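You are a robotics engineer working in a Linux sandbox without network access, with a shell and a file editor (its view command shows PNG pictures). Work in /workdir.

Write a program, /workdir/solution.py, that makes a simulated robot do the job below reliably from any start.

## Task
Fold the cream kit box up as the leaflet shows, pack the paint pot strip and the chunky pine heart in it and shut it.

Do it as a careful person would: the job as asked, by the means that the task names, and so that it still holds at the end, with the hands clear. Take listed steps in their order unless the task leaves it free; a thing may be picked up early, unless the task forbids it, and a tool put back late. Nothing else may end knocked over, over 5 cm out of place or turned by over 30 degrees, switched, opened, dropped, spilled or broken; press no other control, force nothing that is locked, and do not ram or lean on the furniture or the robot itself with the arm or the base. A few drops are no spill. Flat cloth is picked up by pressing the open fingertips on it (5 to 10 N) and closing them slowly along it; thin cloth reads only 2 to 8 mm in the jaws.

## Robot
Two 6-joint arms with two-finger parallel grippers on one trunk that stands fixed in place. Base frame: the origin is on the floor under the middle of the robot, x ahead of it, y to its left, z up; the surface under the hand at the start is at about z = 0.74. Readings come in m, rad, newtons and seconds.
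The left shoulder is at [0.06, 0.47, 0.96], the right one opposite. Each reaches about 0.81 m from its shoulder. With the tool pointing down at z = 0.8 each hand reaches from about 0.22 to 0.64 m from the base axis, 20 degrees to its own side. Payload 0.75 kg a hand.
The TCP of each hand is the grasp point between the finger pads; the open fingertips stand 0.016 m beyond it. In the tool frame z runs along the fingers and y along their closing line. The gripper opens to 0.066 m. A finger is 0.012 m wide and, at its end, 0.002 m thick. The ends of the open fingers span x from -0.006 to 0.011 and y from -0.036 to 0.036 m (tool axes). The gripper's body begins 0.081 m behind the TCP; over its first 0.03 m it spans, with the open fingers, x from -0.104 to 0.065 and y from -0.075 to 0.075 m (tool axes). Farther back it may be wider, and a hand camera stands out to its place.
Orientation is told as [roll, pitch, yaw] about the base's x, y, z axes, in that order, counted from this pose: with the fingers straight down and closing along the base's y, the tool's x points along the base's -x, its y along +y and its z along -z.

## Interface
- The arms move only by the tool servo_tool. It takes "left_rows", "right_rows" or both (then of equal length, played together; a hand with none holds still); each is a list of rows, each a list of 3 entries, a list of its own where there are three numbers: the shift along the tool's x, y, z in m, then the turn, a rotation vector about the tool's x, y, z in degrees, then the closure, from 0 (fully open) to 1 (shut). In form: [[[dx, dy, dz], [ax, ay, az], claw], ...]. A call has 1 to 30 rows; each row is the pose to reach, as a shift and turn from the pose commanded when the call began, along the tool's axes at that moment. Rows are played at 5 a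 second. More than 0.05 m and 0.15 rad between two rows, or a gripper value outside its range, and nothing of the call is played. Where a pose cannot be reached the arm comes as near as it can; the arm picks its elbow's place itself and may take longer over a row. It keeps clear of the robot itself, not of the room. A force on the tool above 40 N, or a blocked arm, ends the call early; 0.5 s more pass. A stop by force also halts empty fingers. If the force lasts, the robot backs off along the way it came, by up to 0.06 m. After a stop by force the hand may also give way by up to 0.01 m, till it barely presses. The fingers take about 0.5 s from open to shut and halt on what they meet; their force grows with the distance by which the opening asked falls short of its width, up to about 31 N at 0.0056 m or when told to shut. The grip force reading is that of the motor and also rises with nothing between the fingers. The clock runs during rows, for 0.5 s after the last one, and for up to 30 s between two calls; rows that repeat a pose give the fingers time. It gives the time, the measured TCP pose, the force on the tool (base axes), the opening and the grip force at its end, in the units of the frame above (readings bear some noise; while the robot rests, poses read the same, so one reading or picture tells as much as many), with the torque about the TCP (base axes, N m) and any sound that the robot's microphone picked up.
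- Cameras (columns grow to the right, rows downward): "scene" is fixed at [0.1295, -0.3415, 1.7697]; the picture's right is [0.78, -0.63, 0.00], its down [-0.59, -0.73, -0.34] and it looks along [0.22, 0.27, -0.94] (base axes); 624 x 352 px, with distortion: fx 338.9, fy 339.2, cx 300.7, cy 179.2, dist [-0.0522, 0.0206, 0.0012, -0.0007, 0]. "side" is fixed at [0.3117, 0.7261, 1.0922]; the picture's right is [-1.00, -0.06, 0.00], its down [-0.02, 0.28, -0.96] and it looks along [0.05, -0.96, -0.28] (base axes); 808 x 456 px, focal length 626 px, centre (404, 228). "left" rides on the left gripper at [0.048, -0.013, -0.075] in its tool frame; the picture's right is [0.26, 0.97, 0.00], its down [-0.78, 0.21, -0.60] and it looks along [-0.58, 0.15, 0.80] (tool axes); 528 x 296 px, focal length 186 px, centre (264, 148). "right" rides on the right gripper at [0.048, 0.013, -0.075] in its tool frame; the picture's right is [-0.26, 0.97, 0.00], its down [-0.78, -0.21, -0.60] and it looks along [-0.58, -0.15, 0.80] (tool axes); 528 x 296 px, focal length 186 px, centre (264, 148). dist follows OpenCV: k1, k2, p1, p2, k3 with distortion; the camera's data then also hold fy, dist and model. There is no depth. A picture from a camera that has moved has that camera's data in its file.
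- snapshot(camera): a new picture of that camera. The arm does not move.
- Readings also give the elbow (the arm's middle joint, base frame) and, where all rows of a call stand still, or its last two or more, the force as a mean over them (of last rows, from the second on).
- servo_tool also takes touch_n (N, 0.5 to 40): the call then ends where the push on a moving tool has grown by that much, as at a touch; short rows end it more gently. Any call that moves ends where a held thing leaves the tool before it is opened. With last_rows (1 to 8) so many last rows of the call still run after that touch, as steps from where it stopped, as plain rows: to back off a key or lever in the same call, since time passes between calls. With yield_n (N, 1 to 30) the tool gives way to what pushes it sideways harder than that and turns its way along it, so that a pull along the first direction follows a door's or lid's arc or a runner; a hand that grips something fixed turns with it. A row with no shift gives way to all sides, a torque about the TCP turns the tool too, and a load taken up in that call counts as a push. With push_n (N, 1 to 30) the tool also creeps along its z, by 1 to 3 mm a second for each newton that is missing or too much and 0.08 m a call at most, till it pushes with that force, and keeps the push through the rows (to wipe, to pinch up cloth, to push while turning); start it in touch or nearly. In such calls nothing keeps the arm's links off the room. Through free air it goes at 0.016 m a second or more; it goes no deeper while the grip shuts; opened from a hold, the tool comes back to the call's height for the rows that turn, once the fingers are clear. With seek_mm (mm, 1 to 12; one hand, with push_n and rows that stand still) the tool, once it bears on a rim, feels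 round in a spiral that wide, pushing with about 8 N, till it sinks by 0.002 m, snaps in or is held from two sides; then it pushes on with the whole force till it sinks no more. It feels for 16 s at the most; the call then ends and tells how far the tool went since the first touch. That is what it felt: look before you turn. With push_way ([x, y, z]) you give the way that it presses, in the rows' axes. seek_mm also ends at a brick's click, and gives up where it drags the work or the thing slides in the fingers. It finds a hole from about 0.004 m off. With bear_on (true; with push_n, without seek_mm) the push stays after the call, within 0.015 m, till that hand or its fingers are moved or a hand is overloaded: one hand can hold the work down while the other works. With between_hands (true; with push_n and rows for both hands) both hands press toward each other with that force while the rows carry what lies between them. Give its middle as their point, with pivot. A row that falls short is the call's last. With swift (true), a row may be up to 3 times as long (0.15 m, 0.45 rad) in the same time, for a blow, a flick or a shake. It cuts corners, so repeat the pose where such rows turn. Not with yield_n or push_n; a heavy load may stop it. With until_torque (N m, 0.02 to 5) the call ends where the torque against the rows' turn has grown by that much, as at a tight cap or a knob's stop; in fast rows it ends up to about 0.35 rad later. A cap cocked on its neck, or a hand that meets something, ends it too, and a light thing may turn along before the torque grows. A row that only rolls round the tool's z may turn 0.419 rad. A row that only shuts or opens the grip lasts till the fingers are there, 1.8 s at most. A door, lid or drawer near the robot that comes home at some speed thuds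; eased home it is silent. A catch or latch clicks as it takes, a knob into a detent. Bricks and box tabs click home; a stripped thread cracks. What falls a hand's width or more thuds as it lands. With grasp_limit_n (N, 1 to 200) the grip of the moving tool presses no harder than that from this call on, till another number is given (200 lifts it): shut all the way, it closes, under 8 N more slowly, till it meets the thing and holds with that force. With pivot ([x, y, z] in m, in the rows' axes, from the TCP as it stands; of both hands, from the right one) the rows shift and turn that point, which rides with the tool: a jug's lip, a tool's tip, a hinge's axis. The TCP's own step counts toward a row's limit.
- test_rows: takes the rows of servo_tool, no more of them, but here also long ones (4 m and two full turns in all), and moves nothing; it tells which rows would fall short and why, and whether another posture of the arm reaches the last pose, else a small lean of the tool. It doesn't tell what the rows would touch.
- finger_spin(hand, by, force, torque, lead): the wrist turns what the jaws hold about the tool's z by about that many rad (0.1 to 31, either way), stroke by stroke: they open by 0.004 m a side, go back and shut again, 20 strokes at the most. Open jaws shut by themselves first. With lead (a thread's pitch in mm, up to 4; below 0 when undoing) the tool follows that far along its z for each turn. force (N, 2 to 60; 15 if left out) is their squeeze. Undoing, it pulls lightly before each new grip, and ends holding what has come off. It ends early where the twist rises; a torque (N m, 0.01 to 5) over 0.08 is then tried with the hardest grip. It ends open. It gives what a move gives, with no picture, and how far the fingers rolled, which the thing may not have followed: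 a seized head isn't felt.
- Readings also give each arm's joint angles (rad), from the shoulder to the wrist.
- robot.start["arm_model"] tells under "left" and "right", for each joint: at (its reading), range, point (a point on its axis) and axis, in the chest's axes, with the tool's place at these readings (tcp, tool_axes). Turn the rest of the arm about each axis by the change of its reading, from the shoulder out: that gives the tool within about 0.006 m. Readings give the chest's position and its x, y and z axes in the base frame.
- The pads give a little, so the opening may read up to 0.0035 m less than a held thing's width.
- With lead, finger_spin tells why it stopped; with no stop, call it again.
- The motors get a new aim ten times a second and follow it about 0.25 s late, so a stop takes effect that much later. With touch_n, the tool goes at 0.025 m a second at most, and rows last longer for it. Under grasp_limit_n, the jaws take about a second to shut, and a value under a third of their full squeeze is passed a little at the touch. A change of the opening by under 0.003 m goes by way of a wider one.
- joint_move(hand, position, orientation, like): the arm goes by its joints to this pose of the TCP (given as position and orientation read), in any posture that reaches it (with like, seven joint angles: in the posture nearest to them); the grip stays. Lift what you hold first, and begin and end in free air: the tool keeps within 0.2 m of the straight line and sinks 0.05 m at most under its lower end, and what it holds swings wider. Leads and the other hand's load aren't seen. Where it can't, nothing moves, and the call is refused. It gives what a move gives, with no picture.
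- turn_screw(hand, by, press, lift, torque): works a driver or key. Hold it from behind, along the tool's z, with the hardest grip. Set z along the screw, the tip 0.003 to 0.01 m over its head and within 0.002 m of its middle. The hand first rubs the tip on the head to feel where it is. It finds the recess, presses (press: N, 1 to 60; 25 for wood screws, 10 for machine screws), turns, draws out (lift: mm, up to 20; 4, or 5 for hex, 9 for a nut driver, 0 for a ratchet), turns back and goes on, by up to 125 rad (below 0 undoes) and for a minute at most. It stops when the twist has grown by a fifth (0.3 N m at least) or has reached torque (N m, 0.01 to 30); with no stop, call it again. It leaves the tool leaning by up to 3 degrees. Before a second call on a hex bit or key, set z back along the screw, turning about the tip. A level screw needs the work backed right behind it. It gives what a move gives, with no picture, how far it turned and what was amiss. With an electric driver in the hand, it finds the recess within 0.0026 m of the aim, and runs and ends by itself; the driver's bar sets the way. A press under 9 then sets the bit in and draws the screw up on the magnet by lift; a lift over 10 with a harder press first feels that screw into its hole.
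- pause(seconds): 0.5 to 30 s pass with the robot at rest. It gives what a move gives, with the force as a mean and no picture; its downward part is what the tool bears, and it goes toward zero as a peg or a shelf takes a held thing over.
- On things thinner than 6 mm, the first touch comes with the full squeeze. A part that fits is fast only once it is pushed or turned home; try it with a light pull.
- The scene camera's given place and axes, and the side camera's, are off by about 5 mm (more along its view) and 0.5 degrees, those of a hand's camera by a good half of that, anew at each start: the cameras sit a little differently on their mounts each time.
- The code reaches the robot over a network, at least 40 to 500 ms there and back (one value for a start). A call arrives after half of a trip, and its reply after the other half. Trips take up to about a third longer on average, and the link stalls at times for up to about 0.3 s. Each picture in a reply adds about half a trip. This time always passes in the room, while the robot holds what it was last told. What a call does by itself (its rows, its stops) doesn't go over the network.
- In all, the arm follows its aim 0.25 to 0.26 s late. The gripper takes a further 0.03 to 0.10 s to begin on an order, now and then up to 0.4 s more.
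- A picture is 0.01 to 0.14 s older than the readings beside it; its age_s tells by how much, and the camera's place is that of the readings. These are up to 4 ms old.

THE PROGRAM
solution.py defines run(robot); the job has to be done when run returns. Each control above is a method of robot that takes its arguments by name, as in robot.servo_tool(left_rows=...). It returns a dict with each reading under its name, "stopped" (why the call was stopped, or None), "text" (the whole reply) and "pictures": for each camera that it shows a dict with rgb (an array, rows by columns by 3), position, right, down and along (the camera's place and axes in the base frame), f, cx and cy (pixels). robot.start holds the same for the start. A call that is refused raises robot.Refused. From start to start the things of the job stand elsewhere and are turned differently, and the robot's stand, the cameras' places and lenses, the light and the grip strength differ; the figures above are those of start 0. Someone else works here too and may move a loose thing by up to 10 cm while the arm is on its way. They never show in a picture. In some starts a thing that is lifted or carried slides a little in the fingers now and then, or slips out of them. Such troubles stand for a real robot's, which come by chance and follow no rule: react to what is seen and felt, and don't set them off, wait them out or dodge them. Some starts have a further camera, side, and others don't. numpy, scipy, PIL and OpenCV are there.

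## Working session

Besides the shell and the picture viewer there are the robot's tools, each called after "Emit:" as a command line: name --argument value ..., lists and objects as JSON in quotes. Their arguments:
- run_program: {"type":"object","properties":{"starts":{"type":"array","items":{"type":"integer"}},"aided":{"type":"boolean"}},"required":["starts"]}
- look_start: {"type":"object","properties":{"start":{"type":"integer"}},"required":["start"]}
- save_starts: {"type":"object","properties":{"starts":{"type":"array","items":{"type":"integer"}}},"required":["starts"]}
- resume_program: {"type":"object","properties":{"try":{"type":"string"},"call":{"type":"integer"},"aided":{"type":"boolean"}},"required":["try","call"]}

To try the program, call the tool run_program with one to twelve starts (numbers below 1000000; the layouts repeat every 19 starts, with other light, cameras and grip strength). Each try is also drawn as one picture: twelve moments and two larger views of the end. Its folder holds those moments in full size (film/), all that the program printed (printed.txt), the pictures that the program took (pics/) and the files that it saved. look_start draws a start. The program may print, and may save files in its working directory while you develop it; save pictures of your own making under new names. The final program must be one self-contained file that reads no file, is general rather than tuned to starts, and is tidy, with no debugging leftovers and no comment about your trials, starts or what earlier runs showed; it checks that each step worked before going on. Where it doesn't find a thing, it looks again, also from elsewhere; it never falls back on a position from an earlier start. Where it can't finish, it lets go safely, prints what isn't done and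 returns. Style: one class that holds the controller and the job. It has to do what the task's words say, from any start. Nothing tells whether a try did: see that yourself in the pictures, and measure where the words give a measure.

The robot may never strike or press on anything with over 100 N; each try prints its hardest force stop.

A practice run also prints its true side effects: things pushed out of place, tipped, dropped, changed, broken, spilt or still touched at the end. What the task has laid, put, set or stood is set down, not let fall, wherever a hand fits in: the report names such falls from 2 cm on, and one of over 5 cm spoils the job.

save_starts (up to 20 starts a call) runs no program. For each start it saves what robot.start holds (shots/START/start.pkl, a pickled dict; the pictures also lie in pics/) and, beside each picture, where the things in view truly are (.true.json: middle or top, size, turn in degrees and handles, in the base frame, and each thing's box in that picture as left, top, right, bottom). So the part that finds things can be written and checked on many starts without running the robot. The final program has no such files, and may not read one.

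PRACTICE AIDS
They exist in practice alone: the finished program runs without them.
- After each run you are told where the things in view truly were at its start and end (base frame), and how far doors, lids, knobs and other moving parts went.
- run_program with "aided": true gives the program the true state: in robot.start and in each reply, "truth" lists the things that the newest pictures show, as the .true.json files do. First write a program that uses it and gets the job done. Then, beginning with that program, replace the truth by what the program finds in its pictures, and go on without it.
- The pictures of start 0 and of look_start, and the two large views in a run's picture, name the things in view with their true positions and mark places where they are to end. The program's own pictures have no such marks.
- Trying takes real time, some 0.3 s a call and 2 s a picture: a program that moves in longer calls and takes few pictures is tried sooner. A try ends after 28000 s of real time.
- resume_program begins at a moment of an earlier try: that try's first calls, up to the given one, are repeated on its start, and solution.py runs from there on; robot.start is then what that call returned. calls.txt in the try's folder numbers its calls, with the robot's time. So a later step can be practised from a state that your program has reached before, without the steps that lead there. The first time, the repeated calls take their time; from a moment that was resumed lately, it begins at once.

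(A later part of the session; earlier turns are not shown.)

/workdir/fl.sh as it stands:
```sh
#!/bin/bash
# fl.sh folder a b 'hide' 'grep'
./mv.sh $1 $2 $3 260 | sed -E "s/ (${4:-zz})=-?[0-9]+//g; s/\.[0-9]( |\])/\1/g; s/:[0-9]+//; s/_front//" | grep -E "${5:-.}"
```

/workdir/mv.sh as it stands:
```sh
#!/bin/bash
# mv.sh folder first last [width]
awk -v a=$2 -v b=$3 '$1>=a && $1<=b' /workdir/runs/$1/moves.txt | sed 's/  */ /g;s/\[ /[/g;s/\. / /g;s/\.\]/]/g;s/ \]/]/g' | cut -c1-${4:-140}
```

```bash
cd /workdir; cat runs/090_start8/log.txt | cut -c1-230 | tail -60; ./fl.sh 090_start8 535 560 'Lb|Rb|Lf|Rf|front|ridge|inner'
```

```text
[431 904] see lock_front 361,-17,179 off [1 3 0] ridge=71/56 inner=129/123 
[436 914] REPLY heard click, click lock_front>wait:443
[440 920] clicked True
[442 923] == STEP fold_front
[445 927] see survey 361,-18,179 off [0 3 0]  
[445 927] == DONE fold_front Rs=91 Rf=90 Lf=90 Rb=90 Lb=92 front=90 ridge=87 inner=92 box=361,-21,179 cpu 2
[447 931] == STEP fold_lid
[457 946] see straddle 351,-7,179 off [3 1 0] flap=-0/0 
[466 971] see let_go:1111 349,-7,179 off [1 1 0] flap=18/15 
[476 996] see raise_lid 349,-6,180 off [1 1 1] back=34/30 lid=41/44 flap=-2/1 
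[478 1000] see fold_wing 350,-4,180 off [2 3 1] back=34/30 lid=40/nan Lw=1/0 
[486 1025] see fold_wing 350,-5,180 off [2 2 1] back=35/29 lid=41/nan Lw=93/91 
[488 1032] see fold_wing 348,-5,180 off [0 2 1] back=32/29 lid=45/nan Rw=0/0 
[496 1056] see fold_wing 347,-5,179 off [-1  2  0] back=30/29 lid=40/nan Rw=92/91 
[498 1062] see take_flap 348,-4,180 off [0 3 1] back=31/29 lid=37/40 flap=4/0 
[506 1081] see fold_flap 348,-5,180 off [0 2 1] back=11/12 lid=40/nan flap=56/58 
[507 1085] == DONE fold_lid Rs=91 Ls=90 Rf=90 Lf=90 Rb=90 Lb=92 front=90 ridge=87 inner=92 back=12 Lw=91 flap=58 box=348,-7,179 cpu 8
[509 1087] == STEP pack
[513 1094] spy paint 0.89 [529. 189. 278.] [528. 185. 752.] 98.0 0
[513 1094] carry paint left tilt 0 head 90 to [348.  -35.3 748. ] cpu 8
[515 1098] spy paint 0.87 [529. 189. 278.] [528. 185. 752.] 98.0 0
[523 1121] spy paint 0.97 [346. -39.   0.] [343. -37. 754.] 358.0 0
[525 1124] spy pine  0.95 [288. 331. 138.] [288. 327. 750.] 137.0 0
[525 1124] carry pine  left tilt 8 head 314 to [348.5  15.7 748.7] cpu 9
[527 1128] spy pine  0.94 [288. 330. 138.] [288. 327. 750.] 137.0 0
[535 1150] spy pine  0.76 [339.  17. 228.] [338.  16. 752.] 225.0 0
[535 1150] == DONE pack Rs=91 Ls=90 Rf=90 Lf=90 Rb=90 Lb=92 front=90 ridge=87 inner=92 back=12 Rw=91 flap=58 box=348,-7,179 cpu 9
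[537 1153] == STEP shut
[540 1156] see survey 348,-5,180 off [0 2 1] back=12/nan lid=37/37 flap=58/58 
[554 1186] FAILED the lid jams @ ['shut:1442', 'nudge:1427'] Rf=90 Lf=90 Rb=91 Lb=90 front=90 ridge=87 inner=93 back=90 lid=63 Rw=91 Lw=90 flap=103 box=352,-3,179
538 survey l [40 -127 152] lag [0 -2 -1] F [-3 4 -3] op 64 0 | Rs=91 Ls=90 lid=37 Rw=91 Lw=91 flap=58 box=348,-7,179
538 survey r [54 187 196] lag [-0 0 -4] F [-1 0 2] op 65 0 | Rs=91 Ls=90 lid=37 Rw=91 Lw=91 flap=58 box=348,-7,179
541 shut l [-0 -100 35] lag [-0 -0 -1] F [2 -1 2] op 0 17 | Rs=91 Ls=90 lid=37 Rw=91 Lw=91 flap=58 box=348,-7,179
541 shut r [0 302 69] lag [0 2 -2] F [-1 1 1] op 0 16 | Rs=91 Ls=90 lid=37 Rw=91 Lw=91 flap=58 box=348,-7,179
542 shut l [2 -81 35] lag [2 1 -1] F [2 -3 1] op 0 18 | Rs=91 Ls=90 lid=37 Rw=91 Lw=91 flap=58 box=348,-7,179
543 nudge r [2 136 68] lag [2 1 -3] F [2 2 1] op 0 16 | back=26 lid=57 Rw=91 Lw=91 flap=58 box=348,-8,179
544 nudge r [-0 128 52] lag [-0 3 -1] F [4 3 3] op 0 16 | Ls=90 back=25 lid=69 Rw=91 Lw=91 box=348,-8,179
545 nudge r [-3 107 62] lag [-3 2 -1] F [3 6 6] op 30 0 | Ls=90 back=51 lid=65 Rw=91 Lw=91 box=349,-6,180
546 nudge r [-8 100 58] lag [-8 8 -1] F [5 12 10] op 50 0 | Ls=90 back=61 lid=59 Rw=91 Lw=91 box=354,-2,180
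547 nudge r [-3 81 56] lag [-3 3 -1] F [2 5 4] op 58 0 | Ls=90 back=79 lid=54 Rw=91 Lw=91 box=351,-3,180
548 nudge r [-1 71 50] lag [-1 2 -2] F [2 3 2] op 65 0 | back=84 lid=63 Rw=91 Lw=90 flap=58 box=350,-5,179
549 nudge r [-1 62 54] lag [-1 1 0] F [-0 -0 -3] op 65 0 | back=85 lid=69 Rw=91 Lw=90 flap=58 box=350,-6,179
550 nudge l [0 -115 88] lag [0 -0 -1] F [0 -0 -3] op 0 18 | back=85 lid=69 Rw=91 Lw=90 flap=58 box=350,-6,179
551 nudge l [0 -84 68] lag [0 -2 -3] F [2 -3 3] op 0 17 | back=85 lid=68 Rw=91 Lw=90 flap=61 box=350,-6,179
552 nudge l [-0 -65 58] lag [-0 -3 -4] F [4 -4 0] op 0 17 | back=85 lid=66 Rw=91 Lw=90 flap=94 box=351,-5,179
553 nudge r [-2 58 58] lag [-2 -1 7] F [2 3 7] op 66 1 | back=89 lid=64 Rw=91 Lw=90 flap=101 box=351,-5,179
554 nudge r [-3 55 60] lag [-3 -4 11] F [6 9 18] op 63 2 | back=90 lid=63 Rw=91 Lw=90 flap=103 box=352,-3,179
```

```bash
cd /workdir; cat src/c_see.py src/d_things.py
```

```text
    # ---- The cameras, and the errors of the arms ----

    def camera(self, hand, q, error):
        p, R = self.chain(hand, q + error[:6])[:2]
        at, axes = self.arm[hand].mount
        return p + error[6:9] + R @ (at + error[9:12]), R @ turn(error[12:]) @ axes

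    def snapshot(self, camera):
        return view_of(self.call("snapshot", camera=camera)["pictures"][camera])

    def look(self, hand):
        view = self.snapshot(hand)
        view.q = self.joints(hand)
        view.at, view.axes = self.camera(hand, view.q, self.arm[hand].error)
        return view

    def vantage(self, hand, target, R, distance):
        """The way from which a hand's camera has the target in the part of its picture that the fingers leave free."""
        return target + R @ (TIP - self.arm[hand].mount[0] - distance * np.array([-0.3, 0, 0.95])), R, 0

    def find_fingers(self, hand):
        """Finds how the camera sits on its mount from where the open fingers show in its picture."""
        arm, view, (p, R) = self.arm[hand], view_of(self.robot.start["pictures"][hand]), self.reading(hand)
        arm.mount = view.at, view.axes = R.T @ (view.at - p), R.T @ view.axes
        grey, by, prior = view.lens["rgb"].astype(np.float32).mean(2), np.zeros(6), np.diag(1 / DOUBT[9:] ** 2)
        ends = np.array([finger[k:k + 2] for finger in (FINGER, FINGER[::-1] * [1, -1, 1]) for k in range(3)])
        points = (ends[:, :1] + np.linspace(0.15, 0.85, 10)[:, None] * (ends[:, 1:] - ends[:, :1])).reshape(-1, 3)
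        for reach in (16, 10, 6, 3, 2, 2):
            along = np.repeat(project(view, ends[:, 1], by) - project(view, ends[:, 0], by), 10, 0)
            across = along[:, ::-1] * [-1, 1] / np.linalg.norm(along, axis=1, keepdims=True)
            at, steps = project(view, points, by), np.arange(-reach - 2, reach + 2.01, 0.25)
            across *= np.sign(across[15] @ (at[15] - at[5] / 2 - at[25] / 2))
            line = sample(grey, at[:, None] + steps[:, None] * across[:, None], 0)
            rise = np.maximum(line[:, 4:] - line[:, :-4], 0) * (line[:, :-4] < 90)
            rise *= abs(np.arange(rise.shape[1]) - rise.argmax(1)[:, None]) <= 6
            pixels = at + across * (rise @ steps[2:-2] / (rise.sum(1) + 1e-9))[:, None]
            for _ in range(3):
                miss, slopes = slopes_of(lambda by: ((project(view, points, by) - pixels) * across).sum(1), by, 1e-5)
                weighted = slopes * ((rise.max(1) > 15) / (0.4 + (miss / max(0.8, reach / 3)) ** 2))[:, None]
                by = by - np.linalg.solve(weighted.T @ slopes + prior, weighted.T @ miss + prior @ by)
        arm.error[9:] = by
        arm.fingers = by, np.linalg.cholesky(weighted.T @ slopes + prior).T

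    def match_blank(self, view, near=None, within=0.07):
        """Lays the flat drawing over the table as the view shows it; gives the best place, or None."""
        cell = 0.004
        xs, ys = np.arange(-0.1, 1.0, cell), np.arange(-0.9, 0.7, cell)
        colour = sample(view.log, project(view, level_grid(xs, ys, TABLE)))
        pale, lit = colour[..., 2] - colour[..., 0], colour.mean(-1) > np.log(80)
        ahead = np.outer(abs(ys + 0.1) < 0.5, abs(xs - 0.4) < 0.2)
        if (lit & ahead).sum() < 500:
            return None
        wood = np.percentile(pale[lit & ahead], 20)
        card = np.float32(np.where(lit, np.clip((pale - wood - 0.17) / 0.1, -1, 1), 0))
        best, most = None, 0.08
        for yaw in near["yaw"] + np.arange(-10, 11, 2.0) if near else np.arange(0, 360, 3.0):
            shape = np.zeros((185, 185), np.uint8)
            for panel in PANELS.values():
                cv2.fillPoly(shape, [np.int32(16 * (92 + panel.corners @ about(Z, yaw)[:2].T / cell))], 1, shift=4)
            shape = np.float32(cv2.morphologyEx(shape, cv2.MORPH_CLOSE, np.ones((3, 3))))
            rim = shape - cv2.blur(shape, (9, 9))
            score = cv2.filter2D(card, -1, rim / abs(rim).sum(), borderType=cv2.BORDER_CONSTANT)
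            score *= np.hypot(xs - near["x"], ys[:, None] - near["y"]) < within if near else ahead
            row, column = np.unravel_index(score.argmax(), score.shape)
            if score.max() > most:
                best, most = flat_blank(xs[column], ys[row], yaw), score.max()
        return best

    def find_rim(self, view, reach):
        """Looks across the blank's rim, up to so many pixels off, for the step from card to wood.

        Gives the points found, their pixels, the ways across, and how many points could have been found."""
        R, t = frames(self.box)["floor"]
        at, ahead, out = [project(view, (RIM + 0.001 * way) @ R.T + t) for way in (0, np.cross(Z, RIM_NORMALS), RIM_NORMALS)]
        along = (ahead - at) / (np.linalg.norm(ahead - at, axis=1, keepdims=True) + 1e-9)
        across = along[:, ::-1] * [-1, 1]
        across *= np.sign(((out - at) * across).sum(1, keepdims=True))
        steps = np.arange(-reach - 3, reach + 3.01, 0.5)
        line = np.mean([sample(view.log, at[:, None] + steps[:, None] * across[:, None] + k * along[:, None]) for k in (-1.2, 0, 1.2)], 0)
        sums = np.cumsum(np.pad(line, ((0, 0), (1, 0), (0, 0))), 1)
        drop = (2 * sums[:, 4:-4] - sums[:, :-8] - sums[:, 8:]) / 4
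        steps = steps[3:-4] + 0.25
        dark = cv2.blur(np.float32(line.mean(-1) < np.log(70)), (15, 1))[:, 3:-4] > 0.25
        strength = np.where(dark, 0, drop[..., 2] - drop[..., 0])
        best = np.clip(strength.argmax(1), 1, len(steps) - 2)
        a, b, c = [strength[np.arange(len(at)), best + k] for k in (-1, 0, 1)]
        offset = steps[best] + 0.25 * np.clip((a - c) / np.minimum(a - 2 * b + c, -1e-6), -2, 2)
        good = (b > 0.07) & (abs(offset) < reach)
        return RIM[good] @ R.T + t, (at + offset[:, None] * across)[good], across[good], (~dark[:, len(steps) // 2]).sum()

    def sight(self, hand):
        """Finds the flat blank in a hand's picture and keeps where that puts the camera, as seen from the blank."""
        view = self.look(hand)
        seen = self.match_blank(view, self.box)
        if not seen:
            return False
        (R, t), (seen_axes, seen_at) = frames(self.box)["floor"], frames(seen)["floor"]
        view.at, view.axes = R @ seen_axes.T @ (view.at - seen_at) + t, R @ seen_axes.T @ view.axes
        for reach in (12, 8, 5, 3, 2):
            points, pixels, across, expected = self.find_rim(view, reach)
            if len(points) < 30:
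                return False
            for _ in range(4):
                miss, slopes = slopes_of(lambda by: ((project(view, points, by) - pixels) * across).sum(1), np.zeros(6), 1e-5)
                weighted = slopes / (1 + (miss / max(0.4, reach / 5)) ** 2)[:, None]
                by = -np.linalg.solve(weighted.T @ slopes + reach * np.diag([3e3] * 3 + [1e2] * 3), weighted.T @ miss)
                view.at, view.axes = view.at + by[:3], turn(by[3:]) @ view.axes
        if (abs(miss) < 1).sum() < 0.6 * expected:
            return False
        spread = np.linalg.inv(weighted.T @ slopes + np.eye(6)) + np.diag([0.0003] * 3 + [0.001] * 3) ** 2
        weight = np.linalg.cholesky(np.linalg.inv(spread)).T
        self.sights.append((hand, len(self.lays) - 1, view.q, R.T @ (view.at - t), R.T @ view.axes, weight))
        return True

    def calibrate(self):
        """Fits the errors of both arms and the places where the blank lay to all sights; tells how badly each sight fits."""
        def misses(guess):
            errors = dict(zip(HANDS, guess[:30].reshape(2, 15) * DOUBT))
            out = [guess[:30]] + [self.arm[hand].fingers[1] @ (errors[hand][9:] - self.arm[hand].fingers[0]) for hand in HANDS]
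            for hand, lay, q, at, axes, weight in self.sights:
                x, y, yaw = guess[30:].reshape(-1, 3)[lay]
                (p, lens), R = self.camera(hand, q, errors[hand]), about(Z, yaw)
                out.append(weight @ np.r_[p - [x / 100, y / 100, TABLE + CARD / 2] - R @ at, rotvec(lens @ (R @ axes).T)])
            return np.concatenate(out)

        guess = np.concatenate([self.arm[hand].error / DOUBT for hand in HANDS] + [np.multiply(lay, [100, 100, 1]) for lay in self.lays])
        for limit in (1e3, 1e3, 6, 3, 3):
            miss, slopes = slopes_of(misses, guess, 1e-4)
            weighted = slopes / (1 + (miss / limit) ** 2)[:, None]
            guess -= np.linalg.solve(weighted.T @ slopes + 1e-6 * np.eye(len(guess)), weighted.T @ miss)
        for hand, error in zip(HANDS, guess[:30].reshape(2, 15) * DOUBT):
            self.arm[hand].error = error
        self.lays = list(guess[30:].reshape(-1, 3) / [100, 100, 1])
        self.box = flat_blank(*self.lays[-1])
        return np.sqrt((misses(guess)[42:].reshape(-1, 6) ** 2).mean(1))

    def study(self, poses, higher):
        """Looks at the flat blank from these poses of each hand, to learn where it lies and how far the readings are off."""
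        before = self.lays, self.sights, [self.arm[hand].error for hand in HANDS]
        self.lays, self.sights = self.lays + [(self.box["x"], self.box["y"], self.box["yaw"])], list(self.sights)
        for hand, y in (("right", self.box["y"] - 0.06), ("left", max(self.box["y"] + 0.1, 0.02))):
            self.aside(OTHER[hand])
            for spin, lean, pitch, x, out, z in poses:
                way = np.array([x, y + SIDE[hand] * out, TABLE + z + higher]), facing(hand, spin, lean, pitch), 0
                if self.posture(hand, [way])[1] < 1:
                    self.go(hand, way)
                    self.sight(hand)
        fits = self.calibrate()
        good = [sight[0] for sight, fit in zip(self.sights, fits) if fit < 5 and sight[1] == len(self.lays) - 1]
        if min(map(good.count, HANDS)) < len(poses) // 2 or (fits > 8).sum() > 1:
            self.lays, self.sights, (self.arm["left"].error, self.arm["right"].error) = before
            raise RuntimeError("the looks at the blank don't agree")

    # ---- Following the box ----

    def render(self, view, placed):
        """Paints the box as a hand's view would show it: 1 on card, 2 on its edges."""
        image, shapes = np.zeros(view.log.shape[:2], np.uint8), []
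        for name, (R, t) in placed.items():
            seen = (PANELS[name].corners @ R.T + t - view.at) @ view.axes
            middle, depth = (seen.max(0) + seen.min(0)) / 2, seen[:, 2] - 0.02
            if depth.min() < 0:
                cut = []
                for a, b, da, db in zip(seen, np.roll(seen, -1, 0), depth, np.roll(depth, -1)):
                    cut += [a] * int(da > 0) + [a + (b - a) * da / (da - db + 1e-12)] * int(da * db < 0)
                seen = np.array(cut)
            if len(seen):
                pixels = seen[:, :2] / seen[:, 2:] * view.lens["f"] + [view.lens["cx"] - 0.5, view.lens["cy"] - 0.5]
                shapes.append((9 if name == "floor" else middle @ middle, [np.int32(16 * pixels)]))
        for _, shape in sorted(shapes, key=lambda pair: -pair[0]):
            cv2.fillPoly(image, shape, 1, shift=4)
            cv2.polylines(image, shape, True, 2, shift=4)
        return image

    def weigh(self, view, box):
        """Gives each pixel its evidence for showing card, and for showing an edge; the dark grippers tell nothing."""
        log = cv2.GaussianBlur(view.log, (0, 0), 0.7)
        light, pale = log.mean(2), log[..., 2] - log[..., 0]
        on = (self.render(view, frames(box)) == 1) & (light > np.log(80))
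        if on.sum() < 200:
            view.card = view.edge = np.zeros_like(light)
            return
        dark = light < np.percentile(light[on], 70) - 1.05
        seen = cv2.dilate(cv2.morphologyEx(np.uint8(dark), cv2.MORPH_OPEN, np.ones((7, 7))), np.ones((7, 7))) == 0
        hue = pale - 0.18 * light
        hue -= np.median(hue[on])
        view.card = np.float32(np.clip(np.minimum(hue + 0.13, 0.1 - hue) / 0.05, -1, 1) * ~dark * seen)
        steep = sum(weight * cv2.Sobel(image, -1, k, 1 - k) ** 2 for image, weight in ((light, 1), (pale, 2)) for k in (0, 1)) / 64
        steep = cv2.GaussianBlur(steep / (steep + 0.05 ** 2), (0, 0), 1)
        view.edge = np.float32(6 * (steep - cv2.GaussianBlur(steep, (0, 0), 6)) * seen - view.card / 2)

    def track(self, views, doubts):
        """Searches the named measures of the box, each doubted by so much, for the painting that fits the views best."""
        keys, scale, n = list(doubts), np.array(list(doubts.values())), len(doubts)

        def state(guess):
            return {**self.box, **{key: self.box[key] + by for key, by in zip(keys, guess * scale)}}

        def merit(guess):
            placed, total = frames(state(guess)), -40 * guess @ guess
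            for view in views:
                image = self.render(view, placed)
                total += cv2.mean(view.card, image)[0] * cv2.countNonZero(image) + view.edge[image == 2].sum()
            return total

        def scan(guess):
            for i in np.flatnonzero(scale > 4):
                tries = [guess] + [guess + np.eye(n)[i] * (by - guess[i]) for by in np.arange(-3, 3, 2 / scale[i])]
                guess = max(tries, key=merit)
            return guess

        best = np.zeros(n)
        for width, crowd in ((1, 20), (0.3, 8)):
            for view in views:
                self.weigh(view, state(best))
            middle, spread = scan(best), width ** 2 * np.eye(n)
            best = middle
            for generation in range(7):
                tries = self.random.multivariate_normal(middle, spread, n * (crowd if generation < 2 else 8))
                fittest = np.array(sorted(tries, key=merit)[-2 * n:])
                middle, spread = fittest.mean(0), 0.3 * spread + 0.7 * (fittest - middle).T @ (fittest - middle) / len(fittest)
            best = max((middle, best), key=merit)
        self.box = state(best)

    def check(self, *hands, moved=0.004, **angles):
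        """Looks with these hands where the box is and how the named panels stand, doubting each by so many degrees."""
        self.track([self.look(hand) for hand in hands], {"x": moved, "y": moved, "yaw": 200 * moved, **angles})

    def overlook(self, hand):
        """The way from which a hand sees the whole box from its own side."""
        distance = 0.28 + 1.15 * max(self.headroom(hand) - TABLE - 0.16, 0)
        return self.vantage(hand, self.spot(0, 20 - 60 * SIDE[hand]), facing(hand, 0, 25), distance)

    def survey(self, moved=0.006, **angles):
        """Looks at the box from both sides."""
        self.play({hand: self.travel(hand, [self.overlook(hand)]) for hand in HANDS})
        self.check(*HANDS, moved=moved, **angles)

    def spot(self, x, y, z=0):
        """The place of a point given in mm along the box's floor and above it."""
        R, t = frames(self.box)["floor"]
        return t + R @ np.array([x, y, z + 1]) / 1000

    def upright(self, hand, spin=0, lean=0, pitch=0):
        return about(Z, self.box["yaw"] - 180) @ facing(hand, spin, lean, pitch)

    # ---- The strip and the heart ----

    def match_thing(self, view, name, middle, reach, cell=0.002, yaws=np.arange(0, 360, 8)):
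        """Lays a thing's edges over the table around a place; gives the best place (x, y, yaw) and how well they fit there."""
        thing, half = THINGS[name], int(0.06 / cell)
        xs, ys = [at + np.arange(-reach - 0.06, reach + 0.06, cell) for at in middle[:2]]
        pixels = project(view, level_grid(xs, ys, TABLE + thing.height / 1000))
        colour = sample(view.log, pixels)
        shade = cv2.GaussianBlur(colour @ np.float32(thing.colours), (0, 0), 0.0016 / cell)
        slope = np.stack([cv2.Sobel(shade, -1, 1 - k, k) for k in (0, 1)], -1) / (8000 * cell)
        lit = cv2.erode(np.uint8(colour.max(-1) > np.log(60)), np.ones((5, 5)))
        slope *= lit[..., None] / np.sqrt((slope ** 2).sum(-1, keepdims=True) + 0.012 ** 2)
        slope -= 0.7 * cv2.GaussianBlur(slope, (0, 0), 0.008 / cell)
        weight = np.outer(abs(ys - middle[1]) <= reach, abs(xs - middle[0]) <= reach)
        if thing.wooden:
            weight = weight * cv2.blur(sample(wood_in(view), pixels, 0), (half // 2, half // 2)) ** 2
        found = []
        for yaw in yaws:
            R, shape = about(Z, yaw)[:2, :2], np.zeros((2 * half + 1, 2 * half + 1, 2), np.float32)
            columns, rows = np.rint(thing.edges[:, :2] @ R.T / (1000 * cell)).astype(int).T + half
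            np.add.at(shape, (rows, columns), thing.edges[:, 2:] @ R.T / len(rows))
            fit = weight * sum(cv2.filter2D(slope[..., k], -1, shape[..., k], borderType=cv2.BORDER_CONSTANT) for k in (0, 1))
            row, column = np.unravel_index(fit.argmax(), fit.shape)
            found.append((np.array([xs[column], ys[row], yaw]), fit.max()))
        return max(found, key=lambda pair: pair[1])

    def spy(self, view, name, middle, reach):
        """The exact place of a thing in a close view, or None."""
        rough = self.match_thing(view, name, middle, reach)[0]
        place, fit = self.match_thing(view, name, rough, 0.006, 0.001, rough[2] + np.arange(-12, 13, 2))
        return place if fit > 0.58 else None

    def look_at(self, hand, at, distance):
        """Looks at a place on the table from the side of the hand's shoulder."""
        away = (np.r_[at[:2], 0] - self.arm[hand].points[0]) * [1, 1, 0]
        pitch = np.clip(130 * (np.linalg.norm(away) - 0.35), 0, 40)
        R = about(Z, np.degrees(np.arctan2(away[1], away[0]))) @ facing(hand, 0, 0, pitch)
        way = self.vantage(hand, np.r_[at[:2], TABLE], R, distance)
        way[0][0], way[0][2] = max(way[0][0], 0.27), max(way[0][2], self.headroom(hand))
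        if SIDE[hand] * self.aimed(OTHER[hand])[0][1] > -0.3:
            self.aside(OTHER[hand])
        self.go(hand, way)
        return self.look(hand)

    def hand_for(self, at):
        return "left" if np.linalg.norm(at[:2] - self.arm["left"].points[0, :2]) < 0.73 or at[1] > 0 else "right"

    def guesses(self, name):
        """Places where a thing may be: where it was seen last, then what wider views from several places show."""
        if name in self.things:
            yield self.things[name]
        self.aside(*HANDS)
        self.scene = self.snapshot("scene")
        yield self.match_thing(self.scene, name, (0.5, 0.12), 0.3)[0]
        for hand, x, y in (("left", 0.34, 0.15), ("left", 0.5, 0.2), ("left", 0.62, 0.1), ("right", 0.45, -0.1), ("left", 0.35, 0.35)):
            place, fit = self.match_thing(self.look_at(hand, np.array([x, y]), 0.33), name, (x, y), 0.25)
            if fit > 0.45:
                yield place

    def find(self, name):
        """Finds a thing and has a close look at it."""
        for guess in self.guesses(name):
            for _ in range(3):
                self.close_view = self.look_at(self.hand_for(guess), guess, 0.22)
                place = self.spy(self.close_view, name, guess, 0.12)
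                if place is None:
                    break
                if np.linalg.norm((place - guess)[:2]) < 0.025:
                    self.things[name] = place
                    return
                guess = place
        self.things.pop(name, None)
        raise RuntimeError(f"the {name} is nowhere to be seen")

    def outline(self, name, place):
        return THINGS[name].edges[:, :2] @ about(Z, place[2])[:2, :2].T / 1000 + place[:2]

    def clutter(self, name, views):
        """Gives a test of how many points aren't seen to be free: of the other thing, and of all that isn't table or box."""
        maps = [(view, np.maximum(wood_in(view), self.render(view, frames(self.box)) > 0)) for view in views]
        others = [self.outline(other, place) for other, place in self.things.items() if other != name]

        def test(points, room):
            free = np.max([sample(image, project(view, points)[None], 0)[0] for view, image in maps], 0)
            near = [np.linalg.norm(points[:, None, :2] - other, axis=2).min() for other in others]
            return 1 - free.mean() + (min(near, default=1) < room)
        return test

    def holding(self, at, heading, tilt):
        """The pose in which the fingers, tilted about their closing line, hold something that stands at a place."""
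        R = about(Z, heading - 90) @ about(Y, tilt) @ DOWN
        return np.r_[at[:2], TABLE + 0.013 + 0.005 * abs(sind(tilt))] + R[:, 2] * 0.007 / cosd(tilt), R

    def in_reach(self, hand, ways):
        shoulder = self.arm[hand].points[0]
        for p, R in ways:
            if np.linalg.norm((p - 0.2 * R[:, 2] - shoulder)[:2]) > 0.6 or (p + (BODY - TIP) @ R.T)[:, 2].min() < TABLE + 0.022:
                return False
        return self.posture(hand, ways)[1] < 1.5

    def grips(self, name, steepest):
        """The grips on a thing, the best first: the place held, heading and tilt, and where the thing's middle is from it."""
        thing, place, found = THINGS[name], self.things[name], []
        clutter = self.clutter(name, [self.close_view, self.scene])
        feet = np.array([[x, sign * (thing.width / 2000 + y), 0] for x in (-0.008, 0.008) for y in (0.01, 0.02) for sign in (-1, 1)])
        for x, y, heading, awkward in thing.grips:
            at = place[:2] + about(Z, place[2])[:2, :2] @ [x / 1000, y / 1000]
            for flip in (0, 180):
                for tilt in range(-steepest, steepest + 1, 8):
                    p, R = self.holding(at, place[2] + heading + flip, tilt)
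                    cost = abs(tilt) / 40 + awkward / 20 + 4 * clutter(p + feet @ R.T, 0.006) + 2 * clutter(p + (BODY - TIP) @ R.T, 0)
                    found.append((cost, SimpleNamespace(at=at, heading=place[2] + heading + flip, tilt=tilt, place=place)))
        return [grip for _, grip in sorted(found, key=lambda pair: pair[0])]

    def crosses(self, name, start, end):
        """Whether a thing, carried straight from one place to another, passes over the other thing."""
        line = np.linspace(start, end, 20)[:, None]
        return any(np.linalg.norm(line - self.outline(other, place)[::4], axis=2).min() < 0.045
                   for other, place in self.things.items() if other != name)

    def passage(self, name, grip, at, heading, floor):
        """The poses that carry a thing from its grip to a new place, as low as may be."""
        spin, poses, low = (heading - grip.heading + 180) % 360 - 180, [], 0.048 if self.crosses(name, grip.at, at) else 0.025
        for t in np.linspace(0, 1, 7):
            p, R = self.holding(grip.at + (at - grip.at) * t, grip.heading + spin * t, grip.tilt)
            over_box = self.box["front"] > 10 and np.linalg.norm((p - self.spot(0, 0))[:2]) < 0.22
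            poses.append((p + Z * (0.072 if over_box else low), R))
        p, R = self.holding(at, heading, grip.tilt)
        return [self.holding(grip.at, grip.heading, grip.tilt)] + poses + [(p + Z * floor, R)]

    def plan(self, name, hands, targets, steepest, floor=0.0):
        """The first hand, grip and passage that bring a thing to one of the targets (place held, heading), or None."""
        grips = self.grips(name, steepest)
        for hand in hands:
            for grip in grips:
                p, R = self.holding(grip.at, grip.heading, grip.tilt)
                if self.in_reach(hand, [(p, R), (p + 0.04 * Z, R)]):
                    for at, heading in targets(grip):
                        poses = self.passage(name, grip, at, heading, floor)
                        if self.in_reach(hand, poses[-1:]) and self.in_reach(hand, poses):
                            return hand, grip, poses
        return None

    def plan_packing(self, name, box):
        x, y, heading = THINGS[name].packed
        R, t = frames(box)["floor"]
        targets = [((t + R @ [x / 1000, y / 1000, 0])[:2], box["yaw"] + heading + flip) for flip in (0, 180)]
        return self.plan(name, ["left"], lambda grip: targets * int(np.linalg.norm(grip.at - grip.place[:2]) < 0.01), 24, CARD)

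    def carried_to(self, grip, at, heading):
        """Where a thing ends whose grip is brought to this place and heading."""
        spin = heading - grip.heading
        return np.r_[at + about(Z, spin)[:2, :2] @ (grip.place[:2] - grip.at), grip.place[2] + spin]

    def in_the_way(self, name, place):
        return (self.outline(name, place) < WORK_ROOM).all(1).any()

    def plan_parking(self, name):
        """Plans to put a thing on bare table, if possible beside the work place and near the left arm."""
        clutter = self.clutter(name, [self.scene])
        ring = np.array([[cosd(angle), sind(angle)] for angle in range(0, 360, 60)])

        def targets(grip):
            found = []
            for at in level_grid(np.arange(0.29, 0.52, 0.02), np.arange(-0.06, 0.43, 0.02), 0)[..., :2].reshape(-1, 2):
                for heading in range(0, 180, 45):
                    place = self.carried_to(grip, at, heading)
                    room = (self.outline(name, place)[::8, None] + 0.018 * ring).reshape(-1, 2)
                    cost = 20 * clutter(np.c_[room, np.full(len(room), TABLE)], 0.022)
                    if cost < 2:
                        cost += self.in_the_way(name, place) + 0.5 * self.crosses(name, grip.at, at)
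                        found.append((cost + 4 * np.linalg.norm(at - [0.3, 0.32]), at, heading))
            return [(at, heading + flip) for _, at, heading in sorted(found, key=lambda each: each[0]) for flip in (0, 180)]
        return self.plan(name, HANDS, targets, 48)

    def carry(self, name, hand, grip, poses):
        """Picks a thing up, carries it through the poses and sets it down, unless it is no longer where it was seen."""
        thing, (p, R), (end, end_axes) = THINGS[name], poses[0], poses[-1]
        claw = max(1 - (thing.width + 26) / 66, 0)
        if SIDE[hand] * self.aimed(OTHER[hand])[0][1] > -0.3:
            self.aside(OTHER[hand])
        self.go(hand, (p + 0.085 * Z - 0.02 * R[:, 2], R, 0), *poses)
        place = self.spy(self.look(hand), name, grip.place, 0.02)
        if place is None or np.linalg.norm((place - grip.place)[:2]) > 0.012:
            return
        p = p + np.r_[(place - grip.place)[:2], 0]
        self.level(hand)
        self.move(hand, (p + 0.03 * Z, R, claw), (p,), step=0.015)
        self.move(hand, (p, R, 1), pace=0.15)
        try:
            if abs(self.opening(hand) - thing.width) > 9:
                return
            self.held = hand, p, R
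            self.move(hand, (p + 0.012 * Z,), *poses[1:-1], (end + 0.012 * Z, end_axes), step=0.02)
            self.things[name] = self.carried_to(grip, end[:2], np.degrees(np.arctan2(end_axes[1, 1], end_axes[0, 1])))
            self.level(hand)
            self.move(hand, (end,), step=0.004)
            self.held = None
        finally:
            self.put_back()
            self.release(hand, 14)
            self.move(hand, (self.aimed(hand)[0] + 0.08 * Z,), step=0.02)

    def put_back(self):
        """Sets a thing that is still in the fingers down where it was taken from."""
        if self.held:
            (hand, p, R), self.held = self.held, None
            if self.opening(hand) > 10:
                self.move(hand, (np.r_[self.aimed(hand)[0][:2], p[2] + 0.072], None, None, SLACK), (p + 0.072 * Z, R), (p + 0.012 * Z,))
                self.move(hand, (p,), step=0.004)

    def release(self, hand, by):
        """Opens the fingers by so many mm from where they are."""
        self.arm[hand].claw = np.clip(1 - (self.opening(hand) + 2) / 66, 0, 1)
        self.move(hand, (None, None, max(self.arm[hand].claw - by / 66, 0), SLACK), pace=0.07)

    def park(self):
        """Takes both things off the work place, to where the left hand can fetch them for the box."""
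        self.scene = self.snapshot("scene")
        for name in THINGS:
            self.find(name)
        for name in sorted(THINGS, key=lambda name: -self.things[name][1]):
            for _ in range(6):
                self.find(name)
                if not self.in_the_way(name, self.things[name]) and self.plan_packing(name, flat_blank(*WORK_PLACE)):
                    break
                self.aside(*HANDS)
                self.scene = self.snapshot("scene")
                plan = self.plan_parking(name)
                if not plan:
                    raise RuntimeError(f"there is no way to move the {name}")
                self.carry(name, *plan)
            else:
                raise RuntimeError(f"the {name} is still in the way")

    def packed(self, name):
        """Whether a thing lies on the box's floor, clear of where the wings and the flap go."""
        R, t = frames(self.box)["floor"]
        inside = (self.outline(name, self.things[name]) - t[:2]) @ R[:2, :2]
        return (abs(inside - [0, 0.007]) < 0.069).all()

    def pack(self):
        self.aside(*HANDS)
        self.scene = self.snapshot("scene")
        for name in THINGS:
            for _ in range(5):
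                self.find(name)
                if self.packed(name):
                    break
                plan = self.plan_packing(name, self.box) or self.plan_parking(name)
                if not plan:
                    raise RuntimeError(f"there is no way to pack the {name}")
                self.carry(name, *plan)
            else:
                raise RuntimeError(f"the {name} is not in the box")
```

```bash
cd /workdir; ls runs/090_start8/film; ls runs | tail -15; tail -25 runs/090_start8/calls.txt | cut -c1-200
```

```text
00_0s.png
01_42s.png
02_95s.png
03_140s.png
04_198s.png
05_313s.png
06_444s.png
07_680s.png
08_796s.png
09_931s.png
10_1091s.png
11_1188s.png
083_start0
083_start10
083_start3
084_start10
085_start10
086_start10
087_start10
088_start10
089_start1
089_start12
089_start13
089_start4
089_start6
089_start8
090_start8
533 1144.7 s servo_tool
534 1150.0 s servo_tool
535 1150.4 s snapshot
536 1151.9 s joint_move
537 1153.0 s joint_move
538 1156.5 s servo_tool
539 1156.9 s snapshot
540 1157.5 s snapshot
541 1162.5 s servo_tool
542 1163.6 s servo_tool
543 1168.1 s servo_tool
544 1169.8 s servo_tool
545 1171.9 s servo_tool
546 1173.6 s servo_tool
547 1175.1 s servo_tool
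548 1176.7 s servo_tool
549 1178.0 s servo_tool
550 1180.9 s servo_tool
551 1182.8 s servo_tool
552 1184.1 s servo_tool
553 1185.2 s servo_tool
554 1186.3 s servo_tool
555 1186.7 s snapshot
556 1187.2 s snapshot
557 1187.8 s snapshot
```

```bash
cd /workdir; ls runs/090_start8/pics | tail -8; cat mont.py | head -30
```

```text
599_right.json
599_right.png
614_left.json
614_left.png
615_right.json
615_right.png
616_scene.json
616_scene.png
import cv2, numpy as np, sys
def mont(files, cols, out, scale=1.0, label=True):
    ims=[]
    for f in files:
        im=cv2.imread(f) if isinstance(f,str) else f
        if im is None: im=np.zeros((100,100,3),np.uint8)
        if scale!=1: im=cv2.resize(im,None,fx=scale,fy=scale,interpolation=cv2.INTER_CUBIC if scale>1 else cv2.INTER_AREA)
        im=im.copy()
        if label and isinstance(f,str): cv2.putText(im,f[-28:],(3,12),cv2.FONT_HERSHEY_SIMPLEX,0.4,(0,255,255),1)
        ims.append(im)
    h=max(i.shape[0] for i in ims); w=max(i.shape[1] for i in ims)
    rows=(len(ims)+cols-1)//cols
    M=np.zeros((rows*h,cols*w,3),np.uint8)
    for k,i in enumerate(ims):
        r,c=divmod(k,cols); M[r*h:r*h+i.shape[0],c*w:c*w+i.shape[1]]=i
    cv2.imwrite(out,M)
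if __name__=='__main__':
    mont(sys.argv[4:],int(sys.argv[2]),sys.argv[1],float(sys.argv[3]))
```

```bash
cd /workdir; python3 mont.py v/a.png 2 1.4 runs/090_start8/pics/614_left.png runs/090_start8/pics/615_right.png runs/090_start8/pics/616_scene.png; ls runs | grep -E "07[5-9]"; cat runs/077_*/log.txt | tail -40 | cut -c1-220
```

```text
075_start10
076_start10
077_start10
078_start13
078_start17
078_start3
078_start7
079_start13
079_start15
079_start3
079_start7
[502 976] tuck l tip [  -1.7 -115.6   88.2] lag [-1.7 -0.6 -1.8] F [ 0.  1. -3.] op 0.0 25.4 Rs=89 Ls=89 Rb=89 front=90 ridge=90 back=86 lid=70 Rw=88 Lw=88 flap=56 box=341,-18,182
[504 979] tuck l tip [ -1.4 -84.2  68.3] lag [-1.4 -2.2 -3.7] F [ 2. -4.  0.] op 0.0 26.5 Rs=89 Rb=89 front=90 ridge=90 back=85 lid=70 Rw=87 Lw=87 flap=69 box=342,-18,182
[506 980] tuck l tip [ -1.9 -65.6  57.6] lag [-1.9 -3.6 -4.4] F [ 2. -4.  2.] op 0.0 25.7 Rs=89 Rb=89 front=90 ridge=90 back=85 lid=69 Rw=87 Lw=87 flap=98 box=342,-18,182
[508 982] tuck r tip [-3.  57.4 57.9] lag [-3.  -2.5  6.7] F [2. 3. 5.] op 66.2 0.5 Rs=89 Rb=90 front=90 ridge=90 back=88 lid=66 Rw=87 Lw=87 flap=102 box=342,-17,182
[510 984] tuck r tip [-2.7 57.3 52.2] lag [-2.7 -1.8  3.7] F [3. 2. 2.] op 62.1 0.5 Rs=89 Rb=89 front=90 ridge=90 back=86 lid=79 Rw=88 Lw=88 flap=106 box=342,-19,182
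[512 986] tuck l tip [   0.6 -101.4   71.1] lag [ 0.6 -1.4 -2.9] F [-3.  4. -2.] op 0.0 26.0 Rs=89 Rb=89 front=90 ridge=90 back=86 lid=79 Rw=88 Lw=88 flap=93 box=342,-19,182
[514 988] tuck r tip [-0.7 57.6 43.8] lag [-0.7 -1.1 -0.7] F [4. 2. 3.] op 59.4 0.1 Rs=89 Ls=89 Rb=90 front=90 ridge=90 back=88 lid=92 Rw=88 Lw=88 flap=88 box=341,-21,182
[516 991] tuck l tip [  0.8 -60.3  51.3] lag [ 0.8 -2.3 -2.7] F [0. 0. 3.] op 0.0 25.5 Rs=89 Ls=89 Rb=90 front=90 ridge=90 back=88 lid=94 Rw=88 Lw=88 flap=86 box=341,-21,182
[518 994] tuck r tip [  2.6  92.4 126.5] lag [ 2.6  1.4 -4.2] F [-1. -1. -2.] op 66.1 0.0 Rs=90 Ls=90 Rb=90 front=90 ridge=90 inner=90 back=88 lid=94 Rw=88 Lw=88 flap=86 box=341,-22,182
[520 997] tuck l tip [  0.  -81.  138.9] lag [ 0.  -1.  -3.1] F [-3.  3. -2.] op 0.0 25.9 Rs=90 Ls=90 Rb=90 front=90 ridge=90 inner=90 back=88 lid=94 Rw=88 Lw=88 flap=86 box=340,-21,182
[523 997] off r tip [  1.7  92.4 128.2] lag [ 1.7  1.4 -2.5] F [-2. -3. -2.] op 66.1 0.0 Rs=90 Ls=90 Rb=90 front=90 ridge=90 inner=90 back=88 lid=94 Rw=88 Lw=88 flap=86
```

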